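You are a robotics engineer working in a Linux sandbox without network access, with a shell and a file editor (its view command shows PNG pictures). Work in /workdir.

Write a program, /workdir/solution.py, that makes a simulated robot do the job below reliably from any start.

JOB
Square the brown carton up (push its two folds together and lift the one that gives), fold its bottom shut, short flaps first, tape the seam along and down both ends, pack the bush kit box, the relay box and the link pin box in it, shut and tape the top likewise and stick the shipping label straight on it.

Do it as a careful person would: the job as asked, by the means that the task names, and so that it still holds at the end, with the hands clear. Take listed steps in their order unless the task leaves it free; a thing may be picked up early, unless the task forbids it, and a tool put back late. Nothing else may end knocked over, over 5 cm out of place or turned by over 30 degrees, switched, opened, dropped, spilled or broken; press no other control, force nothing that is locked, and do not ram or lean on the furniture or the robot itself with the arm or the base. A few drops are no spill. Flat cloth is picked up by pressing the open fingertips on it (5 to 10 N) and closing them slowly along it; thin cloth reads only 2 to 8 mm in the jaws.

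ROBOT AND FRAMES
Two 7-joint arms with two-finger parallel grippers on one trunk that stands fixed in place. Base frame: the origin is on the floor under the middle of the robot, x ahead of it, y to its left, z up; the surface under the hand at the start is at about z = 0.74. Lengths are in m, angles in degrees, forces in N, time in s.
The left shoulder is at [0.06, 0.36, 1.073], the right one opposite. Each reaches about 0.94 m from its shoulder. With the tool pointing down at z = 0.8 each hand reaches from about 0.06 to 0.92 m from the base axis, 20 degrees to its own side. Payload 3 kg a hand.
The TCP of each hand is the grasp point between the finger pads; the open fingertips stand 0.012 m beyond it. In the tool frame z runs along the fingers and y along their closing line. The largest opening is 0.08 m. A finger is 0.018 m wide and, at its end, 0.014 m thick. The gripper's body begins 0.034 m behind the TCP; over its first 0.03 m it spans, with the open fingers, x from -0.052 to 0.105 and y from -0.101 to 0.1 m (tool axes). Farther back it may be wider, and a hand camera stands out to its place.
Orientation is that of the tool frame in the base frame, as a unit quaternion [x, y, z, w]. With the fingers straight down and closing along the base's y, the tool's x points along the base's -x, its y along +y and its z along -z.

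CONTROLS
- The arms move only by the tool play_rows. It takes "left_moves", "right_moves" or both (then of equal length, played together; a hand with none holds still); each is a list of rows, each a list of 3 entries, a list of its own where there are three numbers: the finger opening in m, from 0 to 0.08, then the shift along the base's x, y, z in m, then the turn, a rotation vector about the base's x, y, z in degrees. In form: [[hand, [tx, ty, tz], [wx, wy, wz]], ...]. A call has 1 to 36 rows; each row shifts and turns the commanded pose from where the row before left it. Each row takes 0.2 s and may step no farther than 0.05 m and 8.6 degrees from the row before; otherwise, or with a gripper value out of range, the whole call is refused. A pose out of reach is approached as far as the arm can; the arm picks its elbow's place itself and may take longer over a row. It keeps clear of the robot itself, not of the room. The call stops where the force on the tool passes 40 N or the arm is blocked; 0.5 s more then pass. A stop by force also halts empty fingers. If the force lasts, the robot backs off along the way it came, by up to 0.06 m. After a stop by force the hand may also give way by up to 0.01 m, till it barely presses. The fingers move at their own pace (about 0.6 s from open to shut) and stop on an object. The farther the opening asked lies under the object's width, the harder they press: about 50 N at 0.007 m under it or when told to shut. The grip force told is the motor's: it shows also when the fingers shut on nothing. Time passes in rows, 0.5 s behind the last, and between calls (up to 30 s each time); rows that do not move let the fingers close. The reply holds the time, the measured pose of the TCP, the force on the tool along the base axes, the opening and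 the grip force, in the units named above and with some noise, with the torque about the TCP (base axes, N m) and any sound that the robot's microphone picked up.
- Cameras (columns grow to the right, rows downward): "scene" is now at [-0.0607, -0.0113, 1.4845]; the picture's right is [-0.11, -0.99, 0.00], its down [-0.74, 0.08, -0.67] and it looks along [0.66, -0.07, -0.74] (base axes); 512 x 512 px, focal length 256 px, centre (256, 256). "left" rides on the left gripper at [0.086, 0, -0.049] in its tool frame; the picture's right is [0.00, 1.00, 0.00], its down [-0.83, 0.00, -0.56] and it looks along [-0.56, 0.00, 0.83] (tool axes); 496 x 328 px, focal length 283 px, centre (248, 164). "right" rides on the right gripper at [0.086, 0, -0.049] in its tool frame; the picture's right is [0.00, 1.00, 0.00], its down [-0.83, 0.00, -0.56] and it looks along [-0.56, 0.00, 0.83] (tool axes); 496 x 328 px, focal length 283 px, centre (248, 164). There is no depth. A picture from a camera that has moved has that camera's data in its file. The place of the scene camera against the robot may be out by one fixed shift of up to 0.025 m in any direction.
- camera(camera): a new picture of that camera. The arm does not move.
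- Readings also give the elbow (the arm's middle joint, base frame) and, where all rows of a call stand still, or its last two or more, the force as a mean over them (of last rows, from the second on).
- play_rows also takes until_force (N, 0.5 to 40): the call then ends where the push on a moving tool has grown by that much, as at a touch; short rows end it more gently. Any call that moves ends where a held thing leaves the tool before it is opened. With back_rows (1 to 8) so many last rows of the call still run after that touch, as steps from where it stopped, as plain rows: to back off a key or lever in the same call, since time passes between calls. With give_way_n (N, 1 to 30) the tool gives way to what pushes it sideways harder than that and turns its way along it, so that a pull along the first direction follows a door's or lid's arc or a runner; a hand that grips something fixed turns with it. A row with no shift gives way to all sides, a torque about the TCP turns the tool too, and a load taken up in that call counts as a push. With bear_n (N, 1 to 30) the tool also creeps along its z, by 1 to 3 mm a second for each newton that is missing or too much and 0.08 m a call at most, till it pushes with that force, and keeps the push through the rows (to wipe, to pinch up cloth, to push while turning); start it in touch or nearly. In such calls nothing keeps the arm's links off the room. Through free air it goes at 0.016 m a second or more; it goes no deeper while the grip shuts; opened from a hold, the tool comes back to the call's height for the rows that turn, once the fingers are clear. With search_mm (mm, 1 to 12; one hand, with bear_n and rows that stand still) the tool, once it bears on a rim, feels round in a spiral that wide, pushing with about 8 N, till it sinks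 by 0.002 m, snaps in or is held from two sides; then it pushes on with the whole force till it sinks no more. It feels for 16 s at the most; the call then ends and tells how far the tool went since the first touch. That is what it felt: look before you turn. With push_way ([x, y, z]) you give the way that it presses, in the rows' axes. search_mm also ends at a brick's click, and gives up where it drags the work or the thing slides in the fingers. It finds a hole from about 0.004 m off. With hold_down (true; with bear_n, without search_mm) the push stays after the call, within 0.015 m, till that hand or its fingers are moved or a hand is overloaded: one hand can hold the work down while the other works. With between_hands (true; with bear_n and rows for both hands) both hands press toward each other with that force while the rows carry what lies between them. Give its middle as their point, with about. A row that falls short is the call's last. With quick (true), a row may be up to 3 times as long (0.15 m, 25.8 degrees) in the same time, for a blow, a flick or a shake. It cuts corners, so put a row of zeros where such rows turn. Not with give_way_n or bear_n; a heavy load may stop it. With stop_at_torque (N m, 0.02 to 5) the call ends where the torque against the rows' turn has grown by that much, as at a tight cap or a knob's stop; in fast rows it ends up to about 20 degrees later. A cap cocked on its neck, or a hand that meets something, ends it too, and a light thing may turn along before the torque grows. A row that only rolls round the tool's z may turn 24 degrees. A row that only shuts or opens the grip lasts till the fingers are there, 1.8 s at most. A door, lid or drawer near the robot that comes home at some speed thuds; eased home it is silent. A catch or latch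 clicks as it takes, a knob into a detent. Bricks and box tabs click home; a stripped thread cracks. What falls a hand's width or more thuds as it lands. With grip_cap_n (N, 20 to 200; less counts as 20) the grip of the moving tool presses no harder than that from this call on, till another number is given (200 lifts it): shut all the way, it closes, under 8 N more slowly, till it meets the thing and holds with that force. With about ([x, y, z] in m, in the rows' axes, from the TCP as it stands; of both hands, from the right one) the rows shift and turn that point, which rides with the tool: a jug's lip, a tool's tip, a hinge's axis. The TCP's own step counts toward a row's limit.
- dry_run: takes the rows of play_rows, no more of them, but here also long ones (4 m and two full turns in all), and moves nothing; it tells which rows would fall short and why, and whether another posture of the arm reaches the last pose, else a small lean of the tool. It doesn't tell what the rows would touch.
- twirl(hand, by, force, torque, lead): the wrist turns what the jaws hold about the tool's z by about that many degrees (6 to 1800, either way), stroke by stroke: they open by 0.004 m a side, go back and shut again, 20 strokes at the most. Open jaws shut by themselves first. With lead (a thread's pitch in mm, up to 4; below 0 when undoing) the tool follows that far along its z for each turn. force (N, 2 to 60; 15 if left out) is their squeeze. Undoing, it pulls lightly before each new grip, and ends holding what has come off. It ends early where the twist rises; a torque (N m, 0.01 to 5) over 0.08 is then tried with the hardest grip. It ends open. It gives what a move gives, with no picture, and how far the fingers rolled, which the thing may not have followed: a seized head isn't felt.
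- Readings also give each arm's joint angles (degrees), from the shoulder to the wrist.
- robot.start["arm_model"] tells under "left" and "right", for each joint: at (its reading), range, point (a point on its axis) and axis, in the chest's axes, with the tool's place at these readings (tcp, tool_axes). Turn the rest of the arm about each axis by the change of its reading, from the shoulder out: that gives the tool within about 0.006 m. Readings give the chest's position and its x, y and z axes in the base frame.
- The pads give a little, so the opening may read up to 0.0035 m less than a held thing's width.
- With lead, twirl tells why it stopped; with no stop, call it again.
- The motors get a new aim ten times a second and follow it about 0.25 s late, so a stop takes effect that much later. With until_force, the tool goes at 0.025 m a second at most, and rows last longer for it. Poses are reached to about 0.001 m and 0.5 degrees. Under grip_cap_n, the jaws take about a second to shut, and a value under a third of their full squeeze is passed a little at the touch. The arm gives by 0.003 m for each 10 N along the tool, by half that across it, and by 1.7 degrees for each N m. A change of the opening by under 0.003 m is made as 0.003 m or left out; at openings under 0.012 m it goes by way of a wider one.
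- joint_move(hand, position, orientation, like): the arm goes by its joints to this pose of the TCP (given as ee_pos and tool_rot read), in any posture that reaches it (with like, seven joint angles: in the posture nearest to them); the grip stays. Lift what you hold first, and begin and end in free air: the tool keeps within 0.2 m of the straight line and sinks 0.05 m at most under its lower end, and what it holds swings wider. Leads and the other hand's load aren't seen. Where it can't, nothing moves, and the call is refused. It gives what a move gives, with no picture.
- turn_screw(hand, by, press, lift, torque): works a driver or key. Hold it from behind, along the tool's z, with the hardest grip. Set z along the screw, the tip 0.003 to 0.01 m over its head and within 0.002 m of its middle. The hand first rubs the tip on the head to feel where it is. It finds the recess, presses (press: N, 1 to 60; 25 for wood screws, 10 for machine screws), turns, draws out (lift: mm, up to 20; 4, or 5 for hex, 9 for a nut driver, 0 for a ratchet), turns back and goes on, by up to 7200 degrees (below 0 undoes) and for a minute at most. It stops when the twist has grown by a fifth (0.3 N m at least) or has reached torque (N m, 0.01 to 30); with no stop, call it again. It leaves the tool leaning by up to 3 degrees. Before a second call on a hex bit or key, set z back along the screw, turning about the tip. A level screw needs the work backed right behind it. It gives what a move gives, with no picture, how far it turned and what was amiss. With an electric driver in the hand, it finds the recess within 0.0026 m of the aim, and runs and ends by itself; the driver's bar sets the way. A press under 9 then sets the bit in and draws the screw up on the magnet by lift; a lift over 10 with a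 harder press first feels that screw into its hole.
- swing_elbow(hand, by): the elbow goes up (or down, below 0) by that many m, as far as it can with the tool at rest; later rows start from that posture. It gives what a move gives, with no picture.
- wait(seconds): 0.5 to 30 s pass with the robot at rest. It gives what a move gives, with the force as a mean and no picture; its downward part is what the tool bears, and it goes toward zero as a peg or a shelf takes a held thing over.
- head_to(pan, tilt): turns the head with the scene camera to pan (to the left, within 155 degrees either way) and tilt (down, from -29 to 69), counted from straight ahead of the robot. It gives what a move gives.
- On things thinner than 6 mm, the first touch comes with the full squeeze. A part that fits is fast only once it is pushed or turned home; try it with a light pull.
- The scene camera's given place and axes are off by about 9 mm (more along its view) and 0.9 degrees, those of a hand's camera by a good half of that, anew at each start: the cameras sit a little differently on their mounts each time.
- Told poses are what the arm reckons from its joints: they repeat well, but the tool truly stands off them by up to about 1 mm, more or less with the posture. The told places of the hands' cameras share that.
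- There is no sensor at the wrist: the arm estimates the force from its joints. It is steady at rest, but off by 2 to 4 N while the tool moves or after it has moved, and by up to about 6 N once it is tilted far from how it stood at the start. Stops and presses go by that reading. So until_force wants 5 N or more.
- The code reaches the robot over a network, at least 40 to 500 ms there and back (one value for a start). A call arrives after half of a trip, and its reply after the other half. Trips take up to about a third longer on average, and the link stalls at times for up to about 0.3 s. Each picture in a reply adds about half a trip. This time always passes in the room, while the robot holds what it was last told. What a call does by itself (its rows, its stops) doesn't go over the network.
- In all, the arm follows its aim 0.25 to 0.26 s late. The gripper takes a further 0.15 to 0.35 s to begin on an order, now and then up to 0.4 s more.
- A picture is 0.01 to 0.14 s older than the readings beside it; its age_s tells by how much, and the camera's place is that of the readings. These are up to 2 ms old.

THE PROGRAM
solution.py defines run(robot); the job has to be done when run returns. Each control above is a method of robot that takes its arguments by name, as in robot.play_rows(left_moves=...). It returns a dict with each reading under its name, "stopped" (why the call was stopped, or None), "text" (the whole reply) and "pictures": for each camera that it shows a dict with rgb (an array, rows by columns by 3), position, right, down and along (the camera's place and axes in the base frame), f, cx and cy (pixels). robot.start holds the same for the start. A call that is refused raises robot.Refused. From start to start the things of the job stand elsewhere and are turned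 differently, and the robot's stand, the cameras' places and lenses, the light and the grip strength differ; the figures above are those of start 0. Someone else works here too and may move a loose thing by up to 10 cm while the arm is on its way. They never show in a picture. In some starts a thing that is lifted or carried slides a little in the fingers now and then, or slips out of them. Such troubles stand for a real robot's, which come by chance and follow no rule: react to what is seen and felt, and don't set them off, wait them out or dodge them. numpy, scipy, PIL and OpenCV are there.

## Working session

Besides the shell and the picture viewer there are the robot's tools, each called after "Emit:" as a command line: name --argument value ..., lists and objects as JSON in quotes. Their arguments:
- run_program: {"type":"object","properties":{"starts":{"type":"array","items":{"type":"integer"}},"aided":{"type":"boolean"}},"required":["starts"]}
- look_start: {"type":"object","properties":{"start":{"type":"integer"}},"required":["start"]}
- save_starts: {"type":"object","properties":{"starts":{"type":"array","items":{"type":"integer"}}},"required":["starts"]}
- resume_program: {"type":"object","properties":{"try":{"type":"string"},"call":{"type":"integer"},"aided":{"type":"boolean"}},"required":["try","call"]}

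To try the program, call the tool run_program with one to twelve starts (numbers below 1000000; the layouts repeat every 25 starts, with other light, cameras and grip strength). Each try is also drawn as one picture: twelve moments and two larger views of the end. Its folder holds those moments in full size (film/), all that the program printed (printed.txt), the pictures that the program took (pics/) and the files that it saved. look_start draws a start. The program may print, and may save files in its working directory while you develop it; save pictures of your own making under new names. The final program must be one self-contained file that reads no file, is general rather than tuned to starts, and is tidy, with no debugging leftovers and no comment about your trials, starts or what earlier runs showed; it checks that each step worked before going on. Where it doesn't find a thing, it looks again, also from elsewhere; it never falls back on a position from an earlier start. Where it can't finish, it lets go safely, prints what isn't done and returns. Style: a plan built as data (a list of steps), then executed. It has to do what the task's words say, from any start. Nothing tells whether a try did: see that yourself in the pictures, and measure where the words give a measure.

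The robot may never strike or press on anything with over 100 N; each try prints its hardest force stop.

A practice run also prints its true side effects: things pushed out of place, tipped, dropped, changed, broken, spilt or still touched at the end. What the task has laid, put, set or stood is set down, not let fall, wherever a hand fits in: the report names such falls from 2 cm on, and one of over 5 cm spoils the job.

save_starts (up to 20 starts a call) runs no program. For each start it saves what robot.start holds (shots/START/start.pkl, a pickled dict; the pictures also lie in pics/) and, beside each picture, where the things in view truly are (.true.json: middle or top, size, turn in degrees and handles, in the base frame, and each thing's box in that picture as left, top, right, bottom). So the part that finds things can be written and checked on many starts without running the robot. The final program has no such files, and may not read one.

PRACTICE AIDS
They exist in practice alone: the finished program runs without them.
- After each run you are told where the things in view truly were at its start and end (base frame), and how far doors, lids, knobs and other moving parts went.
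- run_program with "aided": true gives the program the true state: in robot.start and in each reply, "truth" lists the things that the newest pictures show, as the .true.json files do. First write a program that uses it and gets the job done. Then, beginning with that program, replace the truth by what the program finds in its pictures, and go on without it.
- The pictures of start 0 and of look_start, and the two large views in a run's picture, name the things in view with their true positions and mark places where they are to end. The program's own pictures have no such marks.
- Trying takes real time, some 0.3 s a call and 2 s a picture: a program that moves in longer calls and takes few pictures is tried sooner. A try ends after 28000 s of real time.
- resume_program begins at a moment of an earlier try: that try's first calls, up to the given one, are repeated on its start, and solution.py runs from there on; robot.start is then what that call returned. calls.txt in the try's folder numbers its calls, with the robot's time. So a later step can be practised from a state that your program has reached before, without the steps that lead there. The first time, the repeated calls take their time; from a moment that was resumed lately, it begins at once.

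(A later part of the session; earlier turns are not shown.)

```bash
cd /workdir && cat tools/S && tools/S 089 22
```

```text
#!/usr/bin/env python
"""S RUN: the notable lines of each start's log"""
import sys,glob,re
for d in sorted(glob.glob(f'/workdir/runs/{sys.argv[1]}*')):
    L=open(d+'/log.txt').read().split('\n'); print('==',d.split('/')[-1],*[l.strip() for l in L if 'site' in l][:1]); step=''; tape=[]; down=[]; q=[]; n=0
    for l in L:
        if l.startswith('['): step=l.split(']')[0]+']'; continue
        t=l.strip()
        if t.startswith('tape'): tape.append(t[6:9]); continue
        if t.startswith('down'): down.append(t.split()[1]); continue
        if t.startswith('fit carton'): q.append(re.search(r' q(\S+)',t)[1]); continue
        if t.startswith('fit') and 'err' in t:
            e=list(map(float,t.split('err')[1].split()))
            if max(abs(e[0]),abs(e[1]))<4.5 or step=='[0]': continue
        elif t.startswith('held'):
            v=eval(re.findall(r'\[.*?\]',t)[0]); a=eval(re.findall(r'\[.*?\]',t)[1])
            if max(map(abs,a))<3 and max(map(abs,v))<8: continue
        elif t.startswith('press'):
            if len(t.split(' r [')[0].split())<9: continue
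        elif t.endswith('heard snap') or t.endswith('heard rip, snap') or t.startswith(('site','Could','fit')) or not t: continue
        elif t.startswith('label'):
            last=t; continue
        n+=1
        if n<int(sys.argv[2] if len(sys.argv)>2 else 14) or t.startswith(('end','DONE','GAVE')): print(' ',step,t.replace('stopped in ','').replace('the commanded pose is now the measured one','')[:150])
    print('  tape',*tape,'| down',*down,'|',[l.strip() for l in L if l.startswith('   label')][-1:],'| fits',len(q))
== 089_start18 site [0.64,0.1] table [0.525,0.7,-0.605] [0.961,-0.017,2.636]
  [14] held relay box [-3.5,0.0,-4.3] [0.0,5.1] q0.93
  [16] held link pin box [-1.7,-0.2,-6.6] [0.0,-4.4] q0.88
  [16] held link pin box [-1.8,-0.8,-8.3] [0.0,-4.9] q0.84
  [22] press l 6:-0.8/22.0 12:1.8/22.0 18:5.9/22.0 19:5.6/22.0 21:5.5/22.1 22:5.6/22.1 24:6.9/22.1 r [-4,-4,24] G47
  [25] #494 FAR right row 17 (row 17: joint 6, 7 at its end (1 is at the shoulder) [54,34,-38,146,3,-33,118]
  [25] TROUBLE #494 the right arm does not reach @ lay_label:1844,take_label:1837
  [25] TROUBLE #539 the label cannot be made out @ lay_label:1844,take_label:1829
  [25] TROUBLE #585 the label cannot be made out @ lay_label:1844,take_label:1829
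  [25] TROUBLE #615 the label cannot be made out @ lay_label:1844,take_label:1829
  [25] TROUBLE #645 the label cannot be made out @ lay_label:1844,take_label:1829
  [25] TROUBLE #675 the label cannot be made out @ lay_label:1844,take_label:1829
  [25] GAVE UP
  [25] end #685 t1218 real 1148
  tape .08 .15 .21 .16 .08 .15 .19 .16 | down -1 0 0 -0 -5 -5 30 0 | ['label #685 [-337,-616,-105] 38 0 [0.74, 0.741]'] | fits 36
== 089_start19 site [0.64,0.03] table [0.53,0.705,-0.6] [0.926,0.105,-1.877]
  [9] press l 6:-1.6/22.0 12:2.8/22.0 17:6.0/22.0 18:5.0/22.1 20:5.8/22.1 21:5.8/22.1 23:5.6/22.3 r [-2,-3,24] G45
  [14] held relay box [-2.8,-0.1,-1.7] [0.0,4.3] q0.99
  [16] held link pin box [0.0,0.6,-3.8] [0.0,-4.8] q0.89
  [16] held link pin box [-0.4,0.0,-5.1] [0.0,-5.0] q0.81
  [25] REFUSED joint_move it found no way there; nothing moved
  [27] DONE
  [27] end #531 t1111 real 1084
  tape .09 .16 .19 .15 .08 .16 .19 .15 | down 1 -1 -0 -0 -3 -5 31 -0 | ['label #529 [-3,-1,0] -0 0 [0.844, 0.845]'] | fits 14
== 089_start21 site [0.66,-0.0] table [0.53,0.55,-0.745] [1.005,-0.1,-0.141]
  [1] TROUBLE #77 the bush kit box cannot be made out @ clear_boxes:1453,set_aside:1432
  [1] TROUBLE #103 the bush kit box cannot be made out @ clear_boxes:1453,set_aside:1432
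  [1] TROUBLE #126 the link pin box is not in the fingers @ clear_boxes:1453,set_aside:1437
  [14] held relay box [-4.5,1.1,-0.1] [0.0,5.9] q1.00
  [16] held link pin box [-1.1,1.3,-4.4] [0.0,-4.1] q0.90
  [16] held link pin box [-2.0,1.6,-6.0] [0.0,-4.5] q0.73
  [19] #429 STOP row 12 (left hand): the force on the tool passed its limit at 56 N (the reading [0,4,8] [-2,-2,0]
  [19] TROUBLE #429 row 12 (left hand): the force on the tool passed its limit at 56 N (the readings are from after the stop);  @ fold_short_flaps:1581,throu
  [19] #446 STOP row 12 (left hand): the force on the tool passed its limit at 56 N (the reading [0,2,9] [-2,-3,2]
  [19] TROUBLE #446 row 12 (left hand): the force on the tool passed its limit at 56 N (the readings are from after the stop);  @ fold_short_flaps:1581,throu
  [25] #588 STOP row 1 (right hand): the force on the tool passed its limit at 40 N (the reading [0,-2,0] [0,2,-1]
  [25] TROUBLE #588 row 1 (right hand): the force on the tool passed its limit at 40 N (the readings are from after the stop);  @ lay_label:1844,take_label:1
  [27] DONE
  [27] end #638 t1238 real 1176
  tape .07 .16 .17 .17 .07 .16 .18 .17 | down 0 -0 0 -0 -4 -4 31 -0 | ['label #636 [-1,0,0] -1 0 [0.845, 0.845]'] | fits 17
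== 089_start23 site [0.63,-0.04] table [0.53,0.7,-0.6] [0.926,0.103,17.718]
  [4] #88 STOP row 9 (left hand): the force on the tool passed its limit at 40 N (the readings [0,2,0] [1,1,2]
  [9] press l 6:2.0/22.1 12:5.3/22.3 13:5.0/22.3 16:6.0/22.5 17:5.6/22.5 18:5.8/22.8 20:6.3/22.8 r [0,1,26] G48
  [22] #440 heard rip, snap, rip
  [25] #476 STOP row 6 (right hand): the force on the tool passed its limit at 94 N (the reading [0,0,-1] [-2,0,3]
  [25] TROUBLE #476 row 6 (right hand): the force on the tool passed its limit at 94 N (the readings are from after the stop);  @ lay_label:1844,take_label:1
  [25] #493 STOP row 6 (right hand): the force on the tool passed its limit at 84 N (the reading [0,1,1] [-1,-1,1]
  [25] TROUBLE #493 row 6 (right hand): the force on the tool passed its limit at 84 N (the readings are from after the stop);  @ lay_label:1844,take_label:1
  [25] #510 STOP row 6 (right hand): the force on the tool passed its limit at 80 N (the reading [1,0,1] [-2,0,2]
  [25] TROUBLE #510 row 6 (right hand): the force on the tool passed its limit at 80 N (the readings are from after the stop);  @ lay_label:1844,take_label:1
  [25] #527 STOP row 6 (right hand): the force on the tool passed its limit at 115 N (the readin [-1,1,0] [-2,0,1]
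  [25] TROUBLE #527 row 6 (right hand): the force on the tool passed its limit at 115 N (the readings are from after the stop);  @ lay_label:1844,take_label:
  [25] #544 STOP row 6 (right hand): the force on the tool passed its limit at 106 N (the readin [0,0,0] [-1,0,2]
  [25] TROUBLE #544 row 6 (right hand): the force on the tool passed its limit at 106 N (the readings are from after the stop);  @ lay_label:1844,take_label:
  [25] #561 STOP row 6 (right hand): the force on the tool passed its limit at 91 N (the reading [-2,1,0] [-1,0,0]
  [25] TROUBLE #561 row 6 (right hand): the force on the tool passed its limit at 91 N (the readings are from after the stop);  @ lay_label:1844,take_label:1
  [25] GAVE UP
  [25] end #571 t1164 real 1059
  tape .10 .14 .17 .15 .07 .14 .17 .15 | down -1 -1 -0 -0 -3 -4 31 -1 | ['label #571 [111,-269,-30] -48 0 [0.814, 0.816]'] | fits 20
== 089_start6 site [0.66,0.03] table [0.525,0.6,-0.705] [1.021,0.028,-2.921]
  [4] #84 STOP row 9 (left hand): the force on the tool passed its limit at 40 N (the readings [2,-2,2] [0,-1,4]
  [14] held relay box [-6.6,0.1,-1.6] [0.0,9.0] q1.00
  [14] TROUBLE #266 the relay box has turned in the fingers @ pack:1797,require:20
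  [14] held relay box [-6.0,0.2,-1.1] [0.0,8.8] q1.00
  [14] TROUBLE #299 the relay box has turned in the fingers @ pack:1797,require:20
  [16] TROUBLE #362 there is no room to take the link pin box @ pack:1784,set_aside:1434
  [16] #364 FAR left  row 4 (row 4: the arm is stretched; short by 0.015 m and 0.0 [21,63,5,21,-5,96,23]
  [16] TROUBLE #375 there is no room to take the link pin box @ pack:1784,set_aside:1434
  [16] #377 FAR left  row 4 (row 4: the arm is stretched; short by 0.016 m and 0.0 [19,61,10,24,-9,95,23]
  [16] TROUBLE #388 there is no room to take the link pin box @ pack:1784,set_aside:1434
  [16] #390 FAR left  row 4 (row 4: the arm is stretched; short by 0.016 m and 0.0 [20,61,6,24,-5,95,22]
  [16] TROUBLE #401 there is no room to take the link pin box @ pack:1784,set_aside:1434
  [16] #403 FAR left  row 4 (row 4: the arm is stretched; short by 0.008 m and 0.0 [18,60,12,28,-10,93,24]
  [16] TROUBLE #414 there is no room to take the link pin box @ pack:1784,set_aside:1434
  [16] #416 FAR left  row 4 (row 4: the arm is stretched; short by 0.016 m and 0.0 [20,60,7,26,-6,94,23]
  [16] TROUBLE #427 there is no room to take the link pin box @ pack:1784,set_aside:1434
  [16] end #427 t885 real 800
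  tape .07 .16 .19 .16 | down -0 -0 -0 -0 -0 -3 -4 | [] | fits 15
== 089_start7 site [0.68,0.04] table [0.58,0.6,-0.705] [1.034,-0.1,3.675]
  [1] #75 STOP row 4 (left hand): the held thing left the tool; the commanded pose is now the  [0,0,-1] [0,-1,0]
  [1] TROUBLE #75 row 4 (left hand): the held thing left the tool;  @ clear_boxes:1453,set_aside:1440
  [1] #88 heard thud
  [1] #88 STOP row 7 (left hand): the held thing left the tool; the commanded pose is now the  [0,1,0] [-1,-2,-1]
  [1] TROUBLE #88 row 7 (left hand): the held thing left the tool;  @ clear_boxes:1453,set_aside:1440
  [14] held relay box [-4.3,1.1,-1.9] [0.0,3.6] q0.77
  [16] held link pin box [-1.0,1.9,-3.1] [0.0,-5.0] q0.95
  [16] held link pin box [-0.6,1.5,-8.5] [0.0,-8.4] q0.78
  [27] DONE
  [27] end #543 t1188 real 1136
  tape .06 .16 .19 .17 .07 .16 .19 .17 | down 0 1 -0 -0 -2 -5 29 0 | ['label #541 [-2,0,0] -0 0 [0.845, 0.845]'] | fits 14
== 089_start8 site [0.63,-0.02] table [0.53,0.545,-0.75] [0.928,-0.112,18.245]
  [9] press l 6:-0.8/22.0 12:3.4/22.0 16:5.2/22.0 18:5.5/22.0 20:5.5/22.4 21:6.0/22.4 22:6.2/22.4 r [1,2,25] G48
  [15] #292 heard thud
  [15] #292 STOP row 8 (right hand): the held thing left the tool; the commanded pose is now the [0,0,-1] [0,1,1]
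  [15] TROUBLE #292 row 8 (right hand): the held thing left the tool;  @ pack:1794,go:270
  [15] TROUBLE #317 the fingers met something @ pack:1790,pick_up:1304
  [15] TROUBLE #333 the fingers met something @ pack:1790,pick_up:1304
  [15] #349 STOP row 6 (right hand): the force on the tool passed its limit at 40 N (the reading [0,0,0] [1,1,0]
  [15] TROUBLE #349 row 6 (right hand): the force on the tool passed its limit at 40 N (the readings are from after the stop);  @ pack:1790,pick_up:1304
  [15] TROUBLE #365 the fingers met something @ pack:1790,pick_up:1304
  [15] TROUBLE #381 the fingers met something @ pack:1790,pick_up:1304
  [15] GAVE UP
  [15] end #391 t693 real 605
  tape .07 .17 .19 .18 | down 0 4 -0 -3 | [] | fits 14
== 089_start9 site [0.63,0.01] table [0.53,0.5,-0.8] [0.978,-0.122,-3.819]
  [1] #49 STOP row 15 (left hand): the held thing left the tool; the commanded pose is now the [0,1,0] [0,0,-1]
  [1] TROUBLE #49 row 15 (left hand): the held thing left the tool;  @ clear_boxes:1453,set_aside:1440
  [14] held relay box [-0.9,0.5,-2.3] [0.0,-3.1] q0.89
  [15] #304 STOP row 4 (right hand): the held thing left the tool; the commanded pose is now the [0,2,0] [0,0,0]
  [15] TROUBLE #304 row 4 (right hand): the held thing left the tool;  @ pack:1794,go:270
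  [27] DONE
  [27] end #548 t1255 real 1189
  tape .07 .16 .18 .17 .07 .16 .17 .18 | down -0 -0 -0 -5 -4 30 -1 | ['label #546 [-2,-1,0] -0 0 [0.845, 0.845]'] | fits 15
```

```bash
cd /workdir && cat main/e_job.py
```

```text
# ---------------------------------------------------------------------------------------------
# The steps of the job
# ---------------------------------------------------------------------------------------------

BOX_GRIP = 25
FLAP_GRIP = 50
FULL_GRIP = 200
ROLLER_FORCE = 7
HOLDING_FORCE = 24
CARRY_HEIGHT = 0.1
CLAMP = 0.007

# Which hand packs a box, how it holds it and how far beyond the seam it goes. The first two lie
# end to end across the carton, and the third lies on top.
Packing = namedtuple("Packing", "hand grasp across")
PACKING = {"relay box": Packing("left", Grasp(0, 30, 0, -0.018, 0.013), 0.0495),
           "bush kit box": Packing("right", Grasp(0, 30, 0, -0.002, 0.013), 0.026),
           "link pin box": Packing("left", Grasp(0, 0, 0, 0, 0.013), -0.02)}


class Job:
    """One method for each step; each looks before it acts and checks what it has done."""

    def __init__(self, robot):
        self.arms = Arms(robot)
        self.scene = Scene(self.arms)
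        self.site = None
        self.gun_home = None
        self.taken_at = {}
        self.cleared = set()

    # ----- Taking things and putting them down ---------------------------------------------------

    def pick_up(self, name, hand, pose, width, force):
        """Go down round a thing, feeling for anything in the way, and grip it."""
        arms = self.arms
        arms.reach(hand, raised(pose, 0.055))
        require(not arms.go(hand, pose, step=0.01, until_force=9), "the fingers met something")
        self.taken_at[hand] = pose._replace(grip=None)
        del self.scene.places[name]
        require(abs(arms.grasp(hand, force) - width) < 0.015, f"the {name} is not in the fingers")

    def set_down(self, hand, pose):
        """Lower what the hand holds until it is borne; gives how far over the pose that was."""
        arms, above = self.arms, np.inf
        for _ in range(3):
            arms.go(hand, raised(pose, -0.006)._replace(grip=None), step=0.005, until_force=6)
            before, above = above, arms.measured(hand).p[2] - pose.p[2]
            if above < 0.008 or before - above < 0.006:
                break
        return above

    def let_go(self, hand, wider=0.022, up=0.07):
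        arms = self.arms
        arms.go(hand, Pose(grip=min(arms.opening(hand) + wider, WIDE_OPEN)))
        self.taken_at.pop(hand, None)
        arms.go(hand, raised(arms.aim[hand], up), step=0.025)

    def put_back(self, hand):
        """Set what the hand holds down where it was taken."""
        arms, pose = self.arms, self.taken_at[hand]
        if np.linalg.norm((arms.aim[hand].p - pose.p)[:2]) > 0.02:
            arms.rise(hand)
            arms.go(hand, arms.overhead(pose))
        arms.go(hand, raised(pose, 0.05))
        self.set_down(hand, pose)
        self.let_go(hand, 0.03)

    def back_out(self, hand):
        """Open the fingers and draw them back the way they point."""
        arms, pose = self.arms, self.arms.aim[hand]
        self.taken_at.pop(hand, None)
        if pose.p[2] < arms.ceiling:
            arms.go(hand, Pose(grip=max(pose.grip, min(arms.opening(hand) + 0.02, WIDE_OPEN))))
            arms.go(hand, Pose(pose.p - pose.R[:, 2] * 0.06), step=0.015)

    def withdraw(self):
        self.arms.rest(*HANDS)

    def recover(self):
        """Draw the hands clear, putting back what they hold, and look at the carton again."""
        arms = self.arms
        arms.take_up(HANDS)
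        if self.taken_at:
            arms.move({hand: [Pose()] for hand in self.taken_at}, least=6)
        loaded = [hand for hand in self.taken_at if arms.opening(hand) > 0.01]
        for hand in HANDS:
            if hand not in loaded:
                self.back_out(hand)
        arms.rest(*(hand for hand in HANDS if hand not in loaded))
        for hand in loaded:
            self.put_back(hand)
        arms.rest(*HANDS)
        if self.scene.carton:
            self.scene.inspect_carton()

    # ----- Making room ---------------------------------------------------------------------------

    def choose_site(self, poses_at, liked, obstacles, needed=()):
        """A spot for the carton near the one liked, with room for the hands in these poses.

        The carton itself keeps clear of the obstacles, and of the hand poses that are `needed`.
        """
        def merit(site):
            x, y, _ = site
            cartons = [Carton(x, y, yaw, HINGES["bottom"]) for yaw in (TAPING, 55, 90)]
            room = min(clearance(poses_at(x, y), obstacles), 0.025,
                       gap(np.vstack([rim_of("carton", at) for at in cartons]), obstacles) - 0.02,
                       *(clearance([pose], blocks_of("carton", cartons[0])) for pose in needed))
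            stretch = max(np.hypot(x - 0.06, y - 0.36) - 0.7, np.hypot(x - 0.06, y + 0.36) - 0.75, 0)
            return room - 0.1 * np.linalg.norm(site - liked) - 0.5 * stretch

        nearest = max(self.scene.near + 0.1, 0.63)
        return max(block(nearest + np.arange(4) * 0.01, np.arange(-0.08, 0.13, 0.01), (TABLE,)),
                   key=merit)

    def survey(self):
        """Find everything, and choose the spot where the carton is folded and taped."""
        scene = self.scene
        scene.survey()
        grasp = absolute(GUN_HOLD, scene.places["tape gun"])._replace(grip=0.06)
        self.site = self.choose_site(closing_poses, vec(0.66, 0.03, TABLE),
                                     scene.obstacles("flat carton", *BOXES),
                                     [raised(grasp, up) for up in (0, 0.05, 0.1)])

    def choose_grasp(self, name):
        """The plainest grasp that the arm reaches with the hand clear of all else, or None."""
        place, obstacles = self.scene.locate(name), self.scene.obstacles(name)
        hand = PACKING[name].hand
        best, least = None, np.inf
        for cost, grasp in box_grasps(place, hand):
            if cost > least:
                break
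            pose = box_pose(place, grasp)
            room = min(clearance([pose, raised(pose, 0.04)], obstacles),
                       hand_points(pose)[:, 2].min() - TABLE + 0.005, 0.01)
            cost += (0.01 - room) * 1500
            if room > 0 and cost < least and all(self.arms.posture(hand, raised(pose, up))[1] > 6
                                                 for up in (0, CARRY_HEIGHT)):
                best, least = grasp, cost
        return best

    def free_spot(self, name, grasp):
        """A place for a box at the side of the table, turned as it will lie in the carton."""
        scene, side = self.scene, SIDE[PACKING[name].hand]
        obstacles = scene.obstacles(name)
        yaw = wrap(90 + grasp.side, 180, 135 * side) - grasp.side
        packing = PACKING[name].grasp._replace(side=-90 * side - yaw)

        def merit(place):
            if not scene.on_table(place.x, place.y, 0.06):
                return -9
            room = min(clearance([box_pose(place, grasp), box_pose(place, packing)], obstacles),
                       gap(rim_of(name, place), obstacles) - 0.03)
            return (8 * min(room, 0.02) + min(abs(place.y - self.site[1]), 0.54)
                    - 0.3 * abs(place.x - 0.66) - 0.05 * abs(place.y))

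        spots = block(np.arange(0.58, 0.82, 0.02), side * np.arange(0.3, 0.69, 0.015))
        return max((scene.places[name]._replace(x=x, y=y, yaw=yaw) for x, y in spots), key=merit)

    def set_aside(self, name):
        """Move a box to the side, out of the way of the work."""
        arms, scene = self.arms, self.scene
        hand, grasp = PACKING[name].hand, self.choose_grasp(name)
        arms.rest(other(hand))
        place = scene.inspect(name, hand, scene.places[name].yaw + grasp.side if grasp else 180)
        grasp = self.choose_grasp(name)
        require(grasp is not None, f"there is no room to take the {name}")
        spot = self.free_spot(name, grasp)
        taking, setting = box_pose(place, grasp), box_pose(spot, grasp)
        self.pick_up(name, hand, taking, taking.grip - 0.027, BOX_GRIP)
        first, last = (wrap(at.yaw + grasp.side, near=115 * SIDE[hand]) for at in (place, spot))
        halfway = place._replace(x=min(place.x, 0.8), yaw=(first + last) / 2 - grasp.side)
        arms.go(hand, *(raised(box_pose(at, grasp), up)._replace(grip=None) for at, up in (
            (place, CARRY_HEIGHT), (halfway, CARRY_HEIGHT), (spot, CARRY_HEIGHT), (spot, 0.025))),
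            step=0.03)
        require(arms.opening(hand) > 0.02, f"the {name} has slipped out")
        self.set_down(hand, setting)
        scene.places[name] = spot
        self.let_go(hand)

    def clear_boxes(self):
        """Set aside the boxes that lie near the work, as far as they can be got at."""
        for name in BOXES:
            near = abs(self.scene.locate(name).y - self.site[1]) < 0.44
            if near and name not in self.cleared and self.choose_grasp(name):
                self.set_aside(name)
                self.cleared.add(name)

    # ----- Squaring the carton up ----------------------------------------------------------------

    def opening_room(self, flat, obstacles):
        return clearance([opening_pose(flat, hand, stage) for hand in HANDS
                          for stage in OPENING[:1] + OPENING[7::2]], obstacles)

    def slide_flat(self):
        """Slide the flat carton, under two fingertips, to where both folds can be got at."""
        arms, scene, name = self.arms, self.scene, "flat carton"
        obstacles = scene.obstacles(name)
        boxes = [item for box in BOXES for item in blocks_of(box, scene.locate(box))]
        for slides_left in (3, 2, 1, 0):
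            hand = HANDS[int(scene.locate(name).y < -0.01)]
            arms.rest(other(hand))
            flat = scene.inspect(name, hand)
            lying = min(gap(rim_of(name, flat), obstacles), 0.005)

            def merit(goal):
                rims = [rim_of(name, flat._replace(x=x, y=y))
                        for x, y in np.linspace(flat[:2], goal[:2], 5)[1:]]
                return (min(self.opening_room(goal, obstacles), 0.02)
                        + min(gap(np.vstack(rims), obstacles) - lying, 0)
                        + 0.3 * min(gap(rims[-1], boxes), 0.05)
                        - 0.03 * np.linalg.norm(middle(goal) - middle(flat)))

            spots = block(np.arange(scene.near + 0.1, 0.76, 0.015), np.arange(-0.16, 0.17, 0.015))
            goal = max((flat._replace(x=x, y=y) for x, y in spots), key=merit)
            if merit(flat) > merit(goal) - 0.006 or not slides_left:
                break
            heading = flat.yaw + 90 - 90 * SIDE[hand]
            point = middle(flat, 0.035) - way(heading) * 0.035
            arms.reach(hand, pressing_pose(point, heading, 0, 0.07))
            arms.go(hand, raised(arms.aim[hand], -0.03), step=0.005, until_force=8)
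            arms.go(hand, Pose(arms.aim[hand].p + middle(goal) - middle(flat)), step=0.008,
                    least=4, bear_n=12)
            arms.take_up([hand])
            arms.go(hand, raised(arms.aim[hand], 0.05))
            scene.places[name] = goal
        require(self.opening_room(flat, obstacles) > -0.003, "there is no room to open the carton")

    def square_up(self):
        """Push the folds together, follow the one that rises, and stand the carton bottom up."""
        arms, scene = self.arms, self.scene
        flat = scene.places["flat carton"]
        x, y, _ = self.choose_site(standing_poses, self.site, scene.obstacles("flat carton"))

        def through(stages, **options):
            return arms.both(lambda hand: [opening_pose(flat, hand, stage) for stage in stages],
                             **options)

        for hand in HANDS:
            arms.travel(hand, opening_pose(flat, hand, OPENING[0]))
        arms.both(lambda hand: [raised(opening_pose(flat, hand, OPENING[0]), 0.03)])
        require(not through(OPENING[:1], step=0.01, until_force=12), "the fingers met something")
        through(OPENING[1:-2], least=4)
        with suppress(Trouble):  # where the walls meet their stops, a force stop does no harm
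            through(OPENING[-2:], least=6)
        through(OPENING[-1:], least=3)
        lifted = (arms.aim["left"].p + arms.aim["right"].p) / 2 + UP * 0.06
        high, standing = vec(x, y, lifted[2]), vec(x, y, STANDING)
        carried = [(lifted, 0), ((lifted + high) / 2, 45), (high, 90), (standing + UP * 0.012, 90)]
        arms.both(lambda hand: [standing_pose(flat, hand, *stage) for stage in carried], spin=6)
        arms.both(lambda hand: [standing_pose(flat, hand, standing, 90)], step=0.004)
        arms.both(lambda hand: [standing_pose(flat, hand, standing, 90, 0.075),
                                standing_pose(flat, hand, standing + UP * 0.05, 90, 0.11)],
                  step=0.01)
        del scene.places["flat carton"]
        scene.carton = Carton(x, y, 53, HINGES["bottom"], -9)
        carton = scene.inspect_carton()
        require(abs(carton.skew) < 20, "the carton is not square")

    # ----- Folding -------------------------------------------------------------------------------

    def swivel(self, yaw):
        """Pinch an upright long flap and slide the carton round until its seam has this heading."""
        arms, scene = self.arms, self.scene
        for _ in range(3):
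            carton = scene.carton
            goal = carton._replace(x=self.site[0], y=self.site[1], yaw=yaw)
            if np.linalg.norm(middle(carton) - middle(goal)) < 0.022 and abs(carton.yaw - yaw) < 6:
                return
            stages = [Carton(*values) for values in np.linspace(carton, goal, 10)]
            choices = [(hand, flap) for flap in reversed(HANDS) for hand in HANDS
                       if getattr(carton, flap) < 25 and self.pinchable(hand, flap, carton)]
            require(choices, "no upright flap is within reach")
            hand, flap = max(choices, key=lambda choice: sum(self.pinchable(*choice, stage)
                                                             for stage in stages[3::3]))
            poses = [pinching_pose(stage, hand, flap) for stage in stages]
            arms.rest(other(hand))
            arms.reach(hand, raised(poses[0], 0.06)._replace(grip=0.05))
            arms.go(hand, poses[0], step=0.02)
            require(0.001 < arms.grasp(hand, FLAP_GRIP) < 0.008, "the flap is not in the fingers")
            arms.go(hand, *(raised(pose, 0.001) for pose in poses[1:]))
            self.let_go(hand, 0.04)
            scene.inspect_carton(x=goal.x, y=goal.y, yaw=yaw)
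        raise Trouble("the carton does not slide into place")

    def pinchable(self, hand, flap, carton):
        return self.arms.can_reach(hand, pinching_pose(carton, hand, flap))

    def fold_short_flaps(self):
        """Press both short flaps down from the ends, and crease one long flap over them.

        The lower fingers stay on the short flaps and keep the carton from sliding. Halfway they
        step out from under the long flap, one after the other, so that it can be pressed flat.
< truncated lines 297-371 >
...def tape(self):
        """Hold the flaps shut and run the gun up one end, along the seam and down the other."""
        arms, scene, carton = self.arms, self.scene, self.scene.carton
        ahead, aside = way(carton.yaw), way(carton.yaw + 90)
        felt = np.zeros(3)

        def roll(stages, onto=None, give=0.0011):
            poses = [taping_pose(carton, *stage, hold=hold) for stage in stages]
            if onto is not None:
                arms.press("left", onto, ROLLER_FORCE, give)
                felt[:] = arms.aim["left"].p - poses[0].p
            arms.go("left", *(pose._replace(p=pose.p + felt) for pose in poses), step=0.005,
                    spin=2.5)

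        gripped = self.take_gun()
        arms.go("left", taping_pose(carton, -0.16, 0.1, -10, 0.15))
        holding = [pressing_pose(on_top(carton, 0.05, 0, height), carton.yaw + heading, tilt, grip)
                   for heading, tilt, height, grip in HOLDING]
        arms.reach("right", holding[0], POSTURES["holding"]["right"])
        arms.go("right", *holding[1:], step=0.005, spin=5, ramp=True)
        self.hold_down()
        arms.go("left", taping_pose(carton, -0.165, 0.03, -12, 0.05))
        hold = slipped(GUN_HOLD, gripped, scene.in_fingers("tape gun", "left", GUN_HOLD))
        arms.heard = ""
        roll(STROKE["approach"])
        roll(STROKE["near end"], ahead)
        roll(STROKE["onto the top"], -UP, 0.0004)
        behind = pressing_pose(on_top(carton, -0.02, -0.045, -0.006), carton.yaw + 80, 45, 0.06)
        arms.go("right", raised(arms.aim["right"], 0.02), step=0.005)
        arms.go("right", Pose(arms.aim["right"].p + UP * 0.01 - aside * 0.1, behind.R))
        roll(STROKE["seam"])
        arms.go("right", raised(behind, 0.034))
        arms.go("right", behind, step=0.01)
        self.hold_down()
        roll(STROKE["round the edge"])
        roll(STROKE["far end"], -ahead)
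        for stage in STROKE["cutting"]:
            if not self.tape_is_cut():
                roll([stage])
        roll(STROKE["away"])
        require(self.tape_is_cut() or "rip" not in arms.heard, "the tape is not cut")
        arms.go("right", raised(behind, 0.05))
        arms.rest("right")
        arms.go("left", taping_pose(carton, 0.05, 0.1, 0, 0.08))

    def return_gun(self):
        """Lay the gun where it first lay; if it has fallen elsewhere, fetch it from there."""
        home = self.gun_home
        for _ in range(2):
            if "left" in self.taken_at:
                self.put_back("left")
                self.scene.places["tape gun"] = home
            gun = self.scene.inspect("tape gun", "left")
            if np.linalg.norm(middle(gun) - middle(home)) < 0.025 and abs(gun.yaw - home.yaw) < 15:
                return
            self.take_gun()
        raise Trouble("the gun is not in its place")

    def check_tape(self):
        carton = self.scene.inspect_carton(left=90, right=90, short=90)
        require(min(carton.left, carton.right) > 75, "the tape does not hold the flaps")
        self.scene.inspect_tape()

    # ----- Turning over and packing --------------------------------------------------------------

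    def turn_over(self):
        """Clamp the carton between the hands and tip it forward, a quarter turn at a time."""
        arms, scene = self.arms, self.scene
        carton = scene.carton
        x, y, _ = self.choose_site(packing_poses, self.site, scene.obstacles("carton"))
        half_height = (carton.z + CARD / 2 - TABLE) / 2

        def clamp(*stages, **options):
            arms.both(lambda hand: [clamping_pose(hand, *stage) for stage in stages], **options)

        def tip(offset, halves, roll, tilts):
            stages = []
            for angle in range(0, 91, 15):
                height = halves[0] * sin(angle) + halves[1] * cos(angle) + 0.015
                point = vec(x, y, TABLE + height) + turn(LEFT, angle) @ offset
                stages.append((point, 0, roll + angle, np.interp(angle, (0, 90), tilts), CLAMP))
            clamp(*stages, step=0.02, spin=6)
            clamp((point - UP * 0.015, 0, roll + 90, tilts[1], CLAMP),
                  (point - UP * 0.015, 0, roll + 90, tilts[1], -0.008), step=0.004)
            return point - UP * 0.015

        first = on_top(carton, -0.045, 0, -0.028)
        for hand in HANDS:
            arms.travel(hand, clamping_pose(hand, first, carton.yaw, 0, 30, -0.04),
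                        POSTURES["turning"][hand])
        clamp((first + UP * 0.08, carton.yaw, 0, 20, -0.03), (first, carton.yaw, 0, 12, -0.015))
        clamp((first, carton.yaw, 0, 12, CLAMP), (first + UP * 0.015, carton.yaw, 0, 12, CLAMP),
              step=0.005)
        require((arms.force("left") - arms.force("right"))[1] > 10,
                "the carton is not between the hands")
        offset = vec(-0.045, 0, first[2] - TABLE - half_height)
        point = tip(offset, (HALF_LENGTH, half_height), 0, (12, 0))
        second = vec(x + 0.004, y, point[2])
        clamp((second, 0, 90, 0, -0.008), step=0.02)
        clamp((second, 0, 90, 0, CLAMP), step=0.005)
        point = tip(vec(0.004, 0, 0.045), (half_height, HALF_LENGTH), 90, (0, -14))
        clamp((point + UP * 0.02, 0, 180, -14, -0.03), (point + UP * 0.2, 0, 180, -14, -0.08))
        scene.carton = Carton(x, y, 0, HINGES["top"])
        scene.inspect_carton()

    def spread_flaps(self):
        """Bend both long flaps out, so that a hand fits in between them."""
        arms, scene = self.arms, self.scene
        carton = scene.carton

        def inside(hand, angle):
            return flap_pose(carton, hand, angle, 0.058, 20, inside=True)

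        start = {"left": max(carton.left, 0) + 10, "right": max(carton.right, 0) + 10}
        for hand in HANDS:
            arms.travel(hand, inside(hand, start[hand]), POSTURES["long flaps"][hand])
        arms.both(lambda hand: [raised(inside(hand, start[hand]), 0.04), inside(hand, start[hand])],
                  step=0.025)
        arms.both(lambda hand: [inside(hand, angle)
                                for angle in (-15, -30, -45, -60, -80, -100, -80, -60, -40)],
                  step=0.01)
        arms.both(lambda hand: [raised(arms.aim[hand], 0.1)], step=0.03)
        carton = scene.inspect_carton(left=-30, right=-30)
        require(max(carton.left, carton.right) < -15, "the long flaps have sprung back")

    def packing_grasp(self, name):
        """The grasp for lowering a box into the carton, or None if it lies badly for that."""
        hand, grasp = PACKING[name][:2]
        place = self.scene.locate(name)
        grasp = grasp._replace(side=180 * round((-90 * SIDE[hand] - place.yaw) / 180))
        pose = box_pose(place, grasp)
        fits = (abs(wrap(place.yaw - 90, 180)) < 45 and self.arms.can_reach(hand, pose)
                and clearance([pose], self.scene.obstacles(name)) > 0.004)
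        return grasp if fits else None

    def pack(self, name):
        """Lower a box to its place in the middle of the carton, lying across it."""
        arms, scene = self.arms, self.scene
        hand, _, across = PACKING[name]
        arms.rest(other(hand))
        if name not in scene.places and scene.in_carton(name, hand):
            return
        for moves_left in (2, 1, 0):
            if self.packing_grasp(name):
                scene.inspect(name, hand, -90 * SIDE[hand])
            grasp = self.packing_grasp(name)
            if grasp:
                break
            require(moves_left, f"the {name} lies badly")
            self.set_aside(name)
        carton, place = scene.carton, scene.places[name]
        heading = carton.yaw - 90 * SIDE[hand]
        x, y, _ = middle(carton) + way(heading) * across
        goal = place._replace(x=x, y=y, yaw=heading - grasp.side, z=TABLE + 2 * CARD)
        hold = relative(box_pose(place, grasp), place)
        self.pick_up(name, hand, box_pose(place, grasp), place.size[1], BOX_GRIP)
        gripped = scene.in_fingers(name, hand, hold, place.size)
        over = carton.z + FLAP + 0.015
        beside = place._replace(y=np.clip(place.y, y - 0.34, y + 0.34), z=TABLE + CARRY_HEIGHT)
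        arms.go(hand, *(absolute(hold, at) for at in (
            place._replace(z=beside.z), beside, beside._replace(z=over), goal._replace(z=over))))
        carried = scene.in_fingers(name, hand, hold, place.size)
        require(abs(carried.dip - gripped.dip) < 10, f"the {name} has turned in the fingers")
        hold = hold._replace(p=hold.p + centre_of(gripped) - centre_of(carried))
        arms.go(hand, *(absolute(hold, goal._replace(z=z)) for z in (over, carton.z + 0.005)),
                step=0.02)
        top = goal.z + self.set_down(hand, absolute(hold, goal)) + place.size[2]
        require(top < carton.z - 0.008, f"the {name} does not go down")
        self.let_go(hand, 0.012, 0.2)
        require(scene.in_carton(name, hand), f"the {name} is not in the carton")

    def raise_flaps(self):
        """Push the spread long flaps back up."""
        arms, scene = self.arms, self.scene
        carton = scene.carton

        def outside(hand, angle, radius=0.06):
            return flap_pose(carton, hand, angle, radius, 42)

        for hand in HANDS:
            arms.travel(hand, outside(hand, -68, 0.078), POSTURES["long flaps"][hand])
        arms.both(lambda hand: [outside(hand, -68, 0.078)])
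        arms.both(lambda hand: [outside(hand, angle)
                                for angle in (-68, -45, -25, -5, 10, -10, -25)], step=0.01)
        arms.both(lambda hand: [raised(arms.aim[hand], 0.06)])
        carton = scene.inspect_carton(yaw=carton.yaw + 180, left=-7, right=-7)
        require(min(carton.left, carton.right) > -20, "the long flaps have sprung back")

    # ----- Labelling -----------------------------------------------------------------------------

    def take_label(self):
        """Pinch the end that stands out over the feeder, and draw the label off."""
        arms = self.arms
        arms.rest("left")
        label = self.scene.inspect("label", "right")

        def at(along, height, grip=None):
            return label_pose(label, along - HALF_LABEL[0], height, 45)._replace(grip=grip)

        arms.reach("right", at(-0.035, 0.04, 0.06), POSTURES["label"]["right"])
        arms.go("right", at(-0.015, 0.009), at(LABEL_PINCH, 0.009), step=0.008)
        arms.grasp("right", FULL_GRIP)
        arms.go("right", at(0.005, 0.016), at(-0.03, 0.026), at(-0.08, 0.04), at(-0.09, 0.09),
                step=0.005, least=2)

    def lay_label(self):
        """Lay the label beside the tape, far end first, and hold that end while letting go."""
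        arms, scene = self.arms, self.scene
        goal = label_place(scene.carton)
        self.take_label()
        arms.go("right", raised(arms.aim["right"], 0.08), label_pose(goal, -0.018, 0.11, 45))
        view = scene.view_of("left", middle(goal, 0.08), goal.yaw + 35, 0.33, 45)
        hold = relative(LABEL_HOLD, scene.in_fingers("held label", "right", LABEL_HOLD, view=view))
        arms.go("right", *(label_pose(goal, *stage, hold) for stage in LAYING), step=0.005, spin=3)
        arms.reach("left", dabbing_pose(goal, 0.08, 0.07, 210, 32), POSTURES["label"]["left"])
        arms.go("left", dabbing_pose(goal, 0.043, 0.02, 210, 32))
        arms.go("left", dabbing_pose(goal, 0.043, -0.004, 210, 32), step=0.005)
        arms.go("right", Pose(grip=0.012))
        arms.go("right", label_pose(goal, -0.075, 0.02, 45, hold),
                label_pose(goal, -0.1, 0.04, 45, hold), step=0.005)
        arms.rest("right")
        arms.go("left", raised(arms.aim["left"], 0.03), step=0.006)

    def press_label(self):
        """Press the label down all over, and check that it lies straight."""
        arms, scene = self.arms, self.scene
        label = scene.inspect_label()
        arms.reach("left", dabbing_pose(label, 0.044, 0.04), POSTURES["label"]["left"])
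        for grip, direction in ((0.014, -1), (0.044, 1)):
            arms.go("left", *(dabbing_pose(label, along * direction, height)._replace(grip=grip)
                              for along in np.linspace(-0.044, 0.044, 5)
                              for height in (0.014, -0.004, -0.004, 0.014)), step=0.007)
        label = scene.inspect_label()
        require(abs(label.yaw - scene.carton.yaw) < 6, "the label lies askew")


# ---------------------------------------------------------------------------------------------
# The plan
# ---------------------------------------------------------------------------------------------

ATTEMPTS = 6

# After a step has failed, the work is taken up again `back` steps before it.
Step = namedtuple("Step", "goal action arguments back", defaults=((), 0))


def closing(face):
    return [
        Step("turn the carton's ends to the hands", Job.swivel, (90,)),
        Step(f"fold the short {face} flaps", Job.fold_short_flaps, back=1),
        Step("turn the carton for taping", Job.swivel, (TAPING,)),
        Step(f"fold the long {face} flaps", Job.fold_long_flaps),
        Step(f"tape the {face}", Job.tape),
        Step("put the tape gun back", Job.return_gun),
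        Step(f"make sure of the {face} tape", Job.check_tape, back=2),
    ]


PLAN = [
    Step("find the things", Job.survey),
    Step("move the boxes out of the way", Job.clear_boxes),
    Step("make room round the flat carton", Job.slide_flat),
    Step("move the boxes that it hemmed in", Job.clear_boxes),
    Step("square the carton up", Job.square_up, back=2),
    *closing("bottom"),
    Step("turn the carton over", Job.turn_over),
    Step("spread the top flaps", Job.spread_flaps),
    *(Step(f"pack the {name}", Job.pack, (name,)) for name in PACKING),
    Step("raise the top flaps", Job.raise_flaps),
    *closing("top"),
    Step("lay the label on the top", Job.lay_label),
    Step("press the label down", Job.press_label),
    Step("draw the hands clear", Job.withdraw),
]


def get_clear(job):
    """Whether the hands got free after a failed step."""
    for _ in range(ATTEMPTS):
        try:
            job.recover()
            return True
        except (Trouble, job.arms.robot.Refused) as trouble:
            print(f"Could not get clear: {trouble}")
    return False


def execute(job, plan):
    """Work through the plan, trying again after trouble; gives the steps that were not done."""
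    index, failures = 0, Counter()
    while index < len(plan):
        step = plan[index]
        try:
            step.action(job, *step.arguments)
            index += 1
        except (Trouble, job.arms.robot.Refused) as trouble:
            print(f"Could not {step.goal}: {trouble}")
            failures[index] += 1
            if not get_clear(job) or failures[index] == ATTEMPTS:
                break
            index -= step.back
    return plan[index:]


def run(robot):
    left_over = execute(Job(robot), PLAN)
    print("Not done: " + "; ".join(step.goal for step in left_over) if left_over else "All done.")
```

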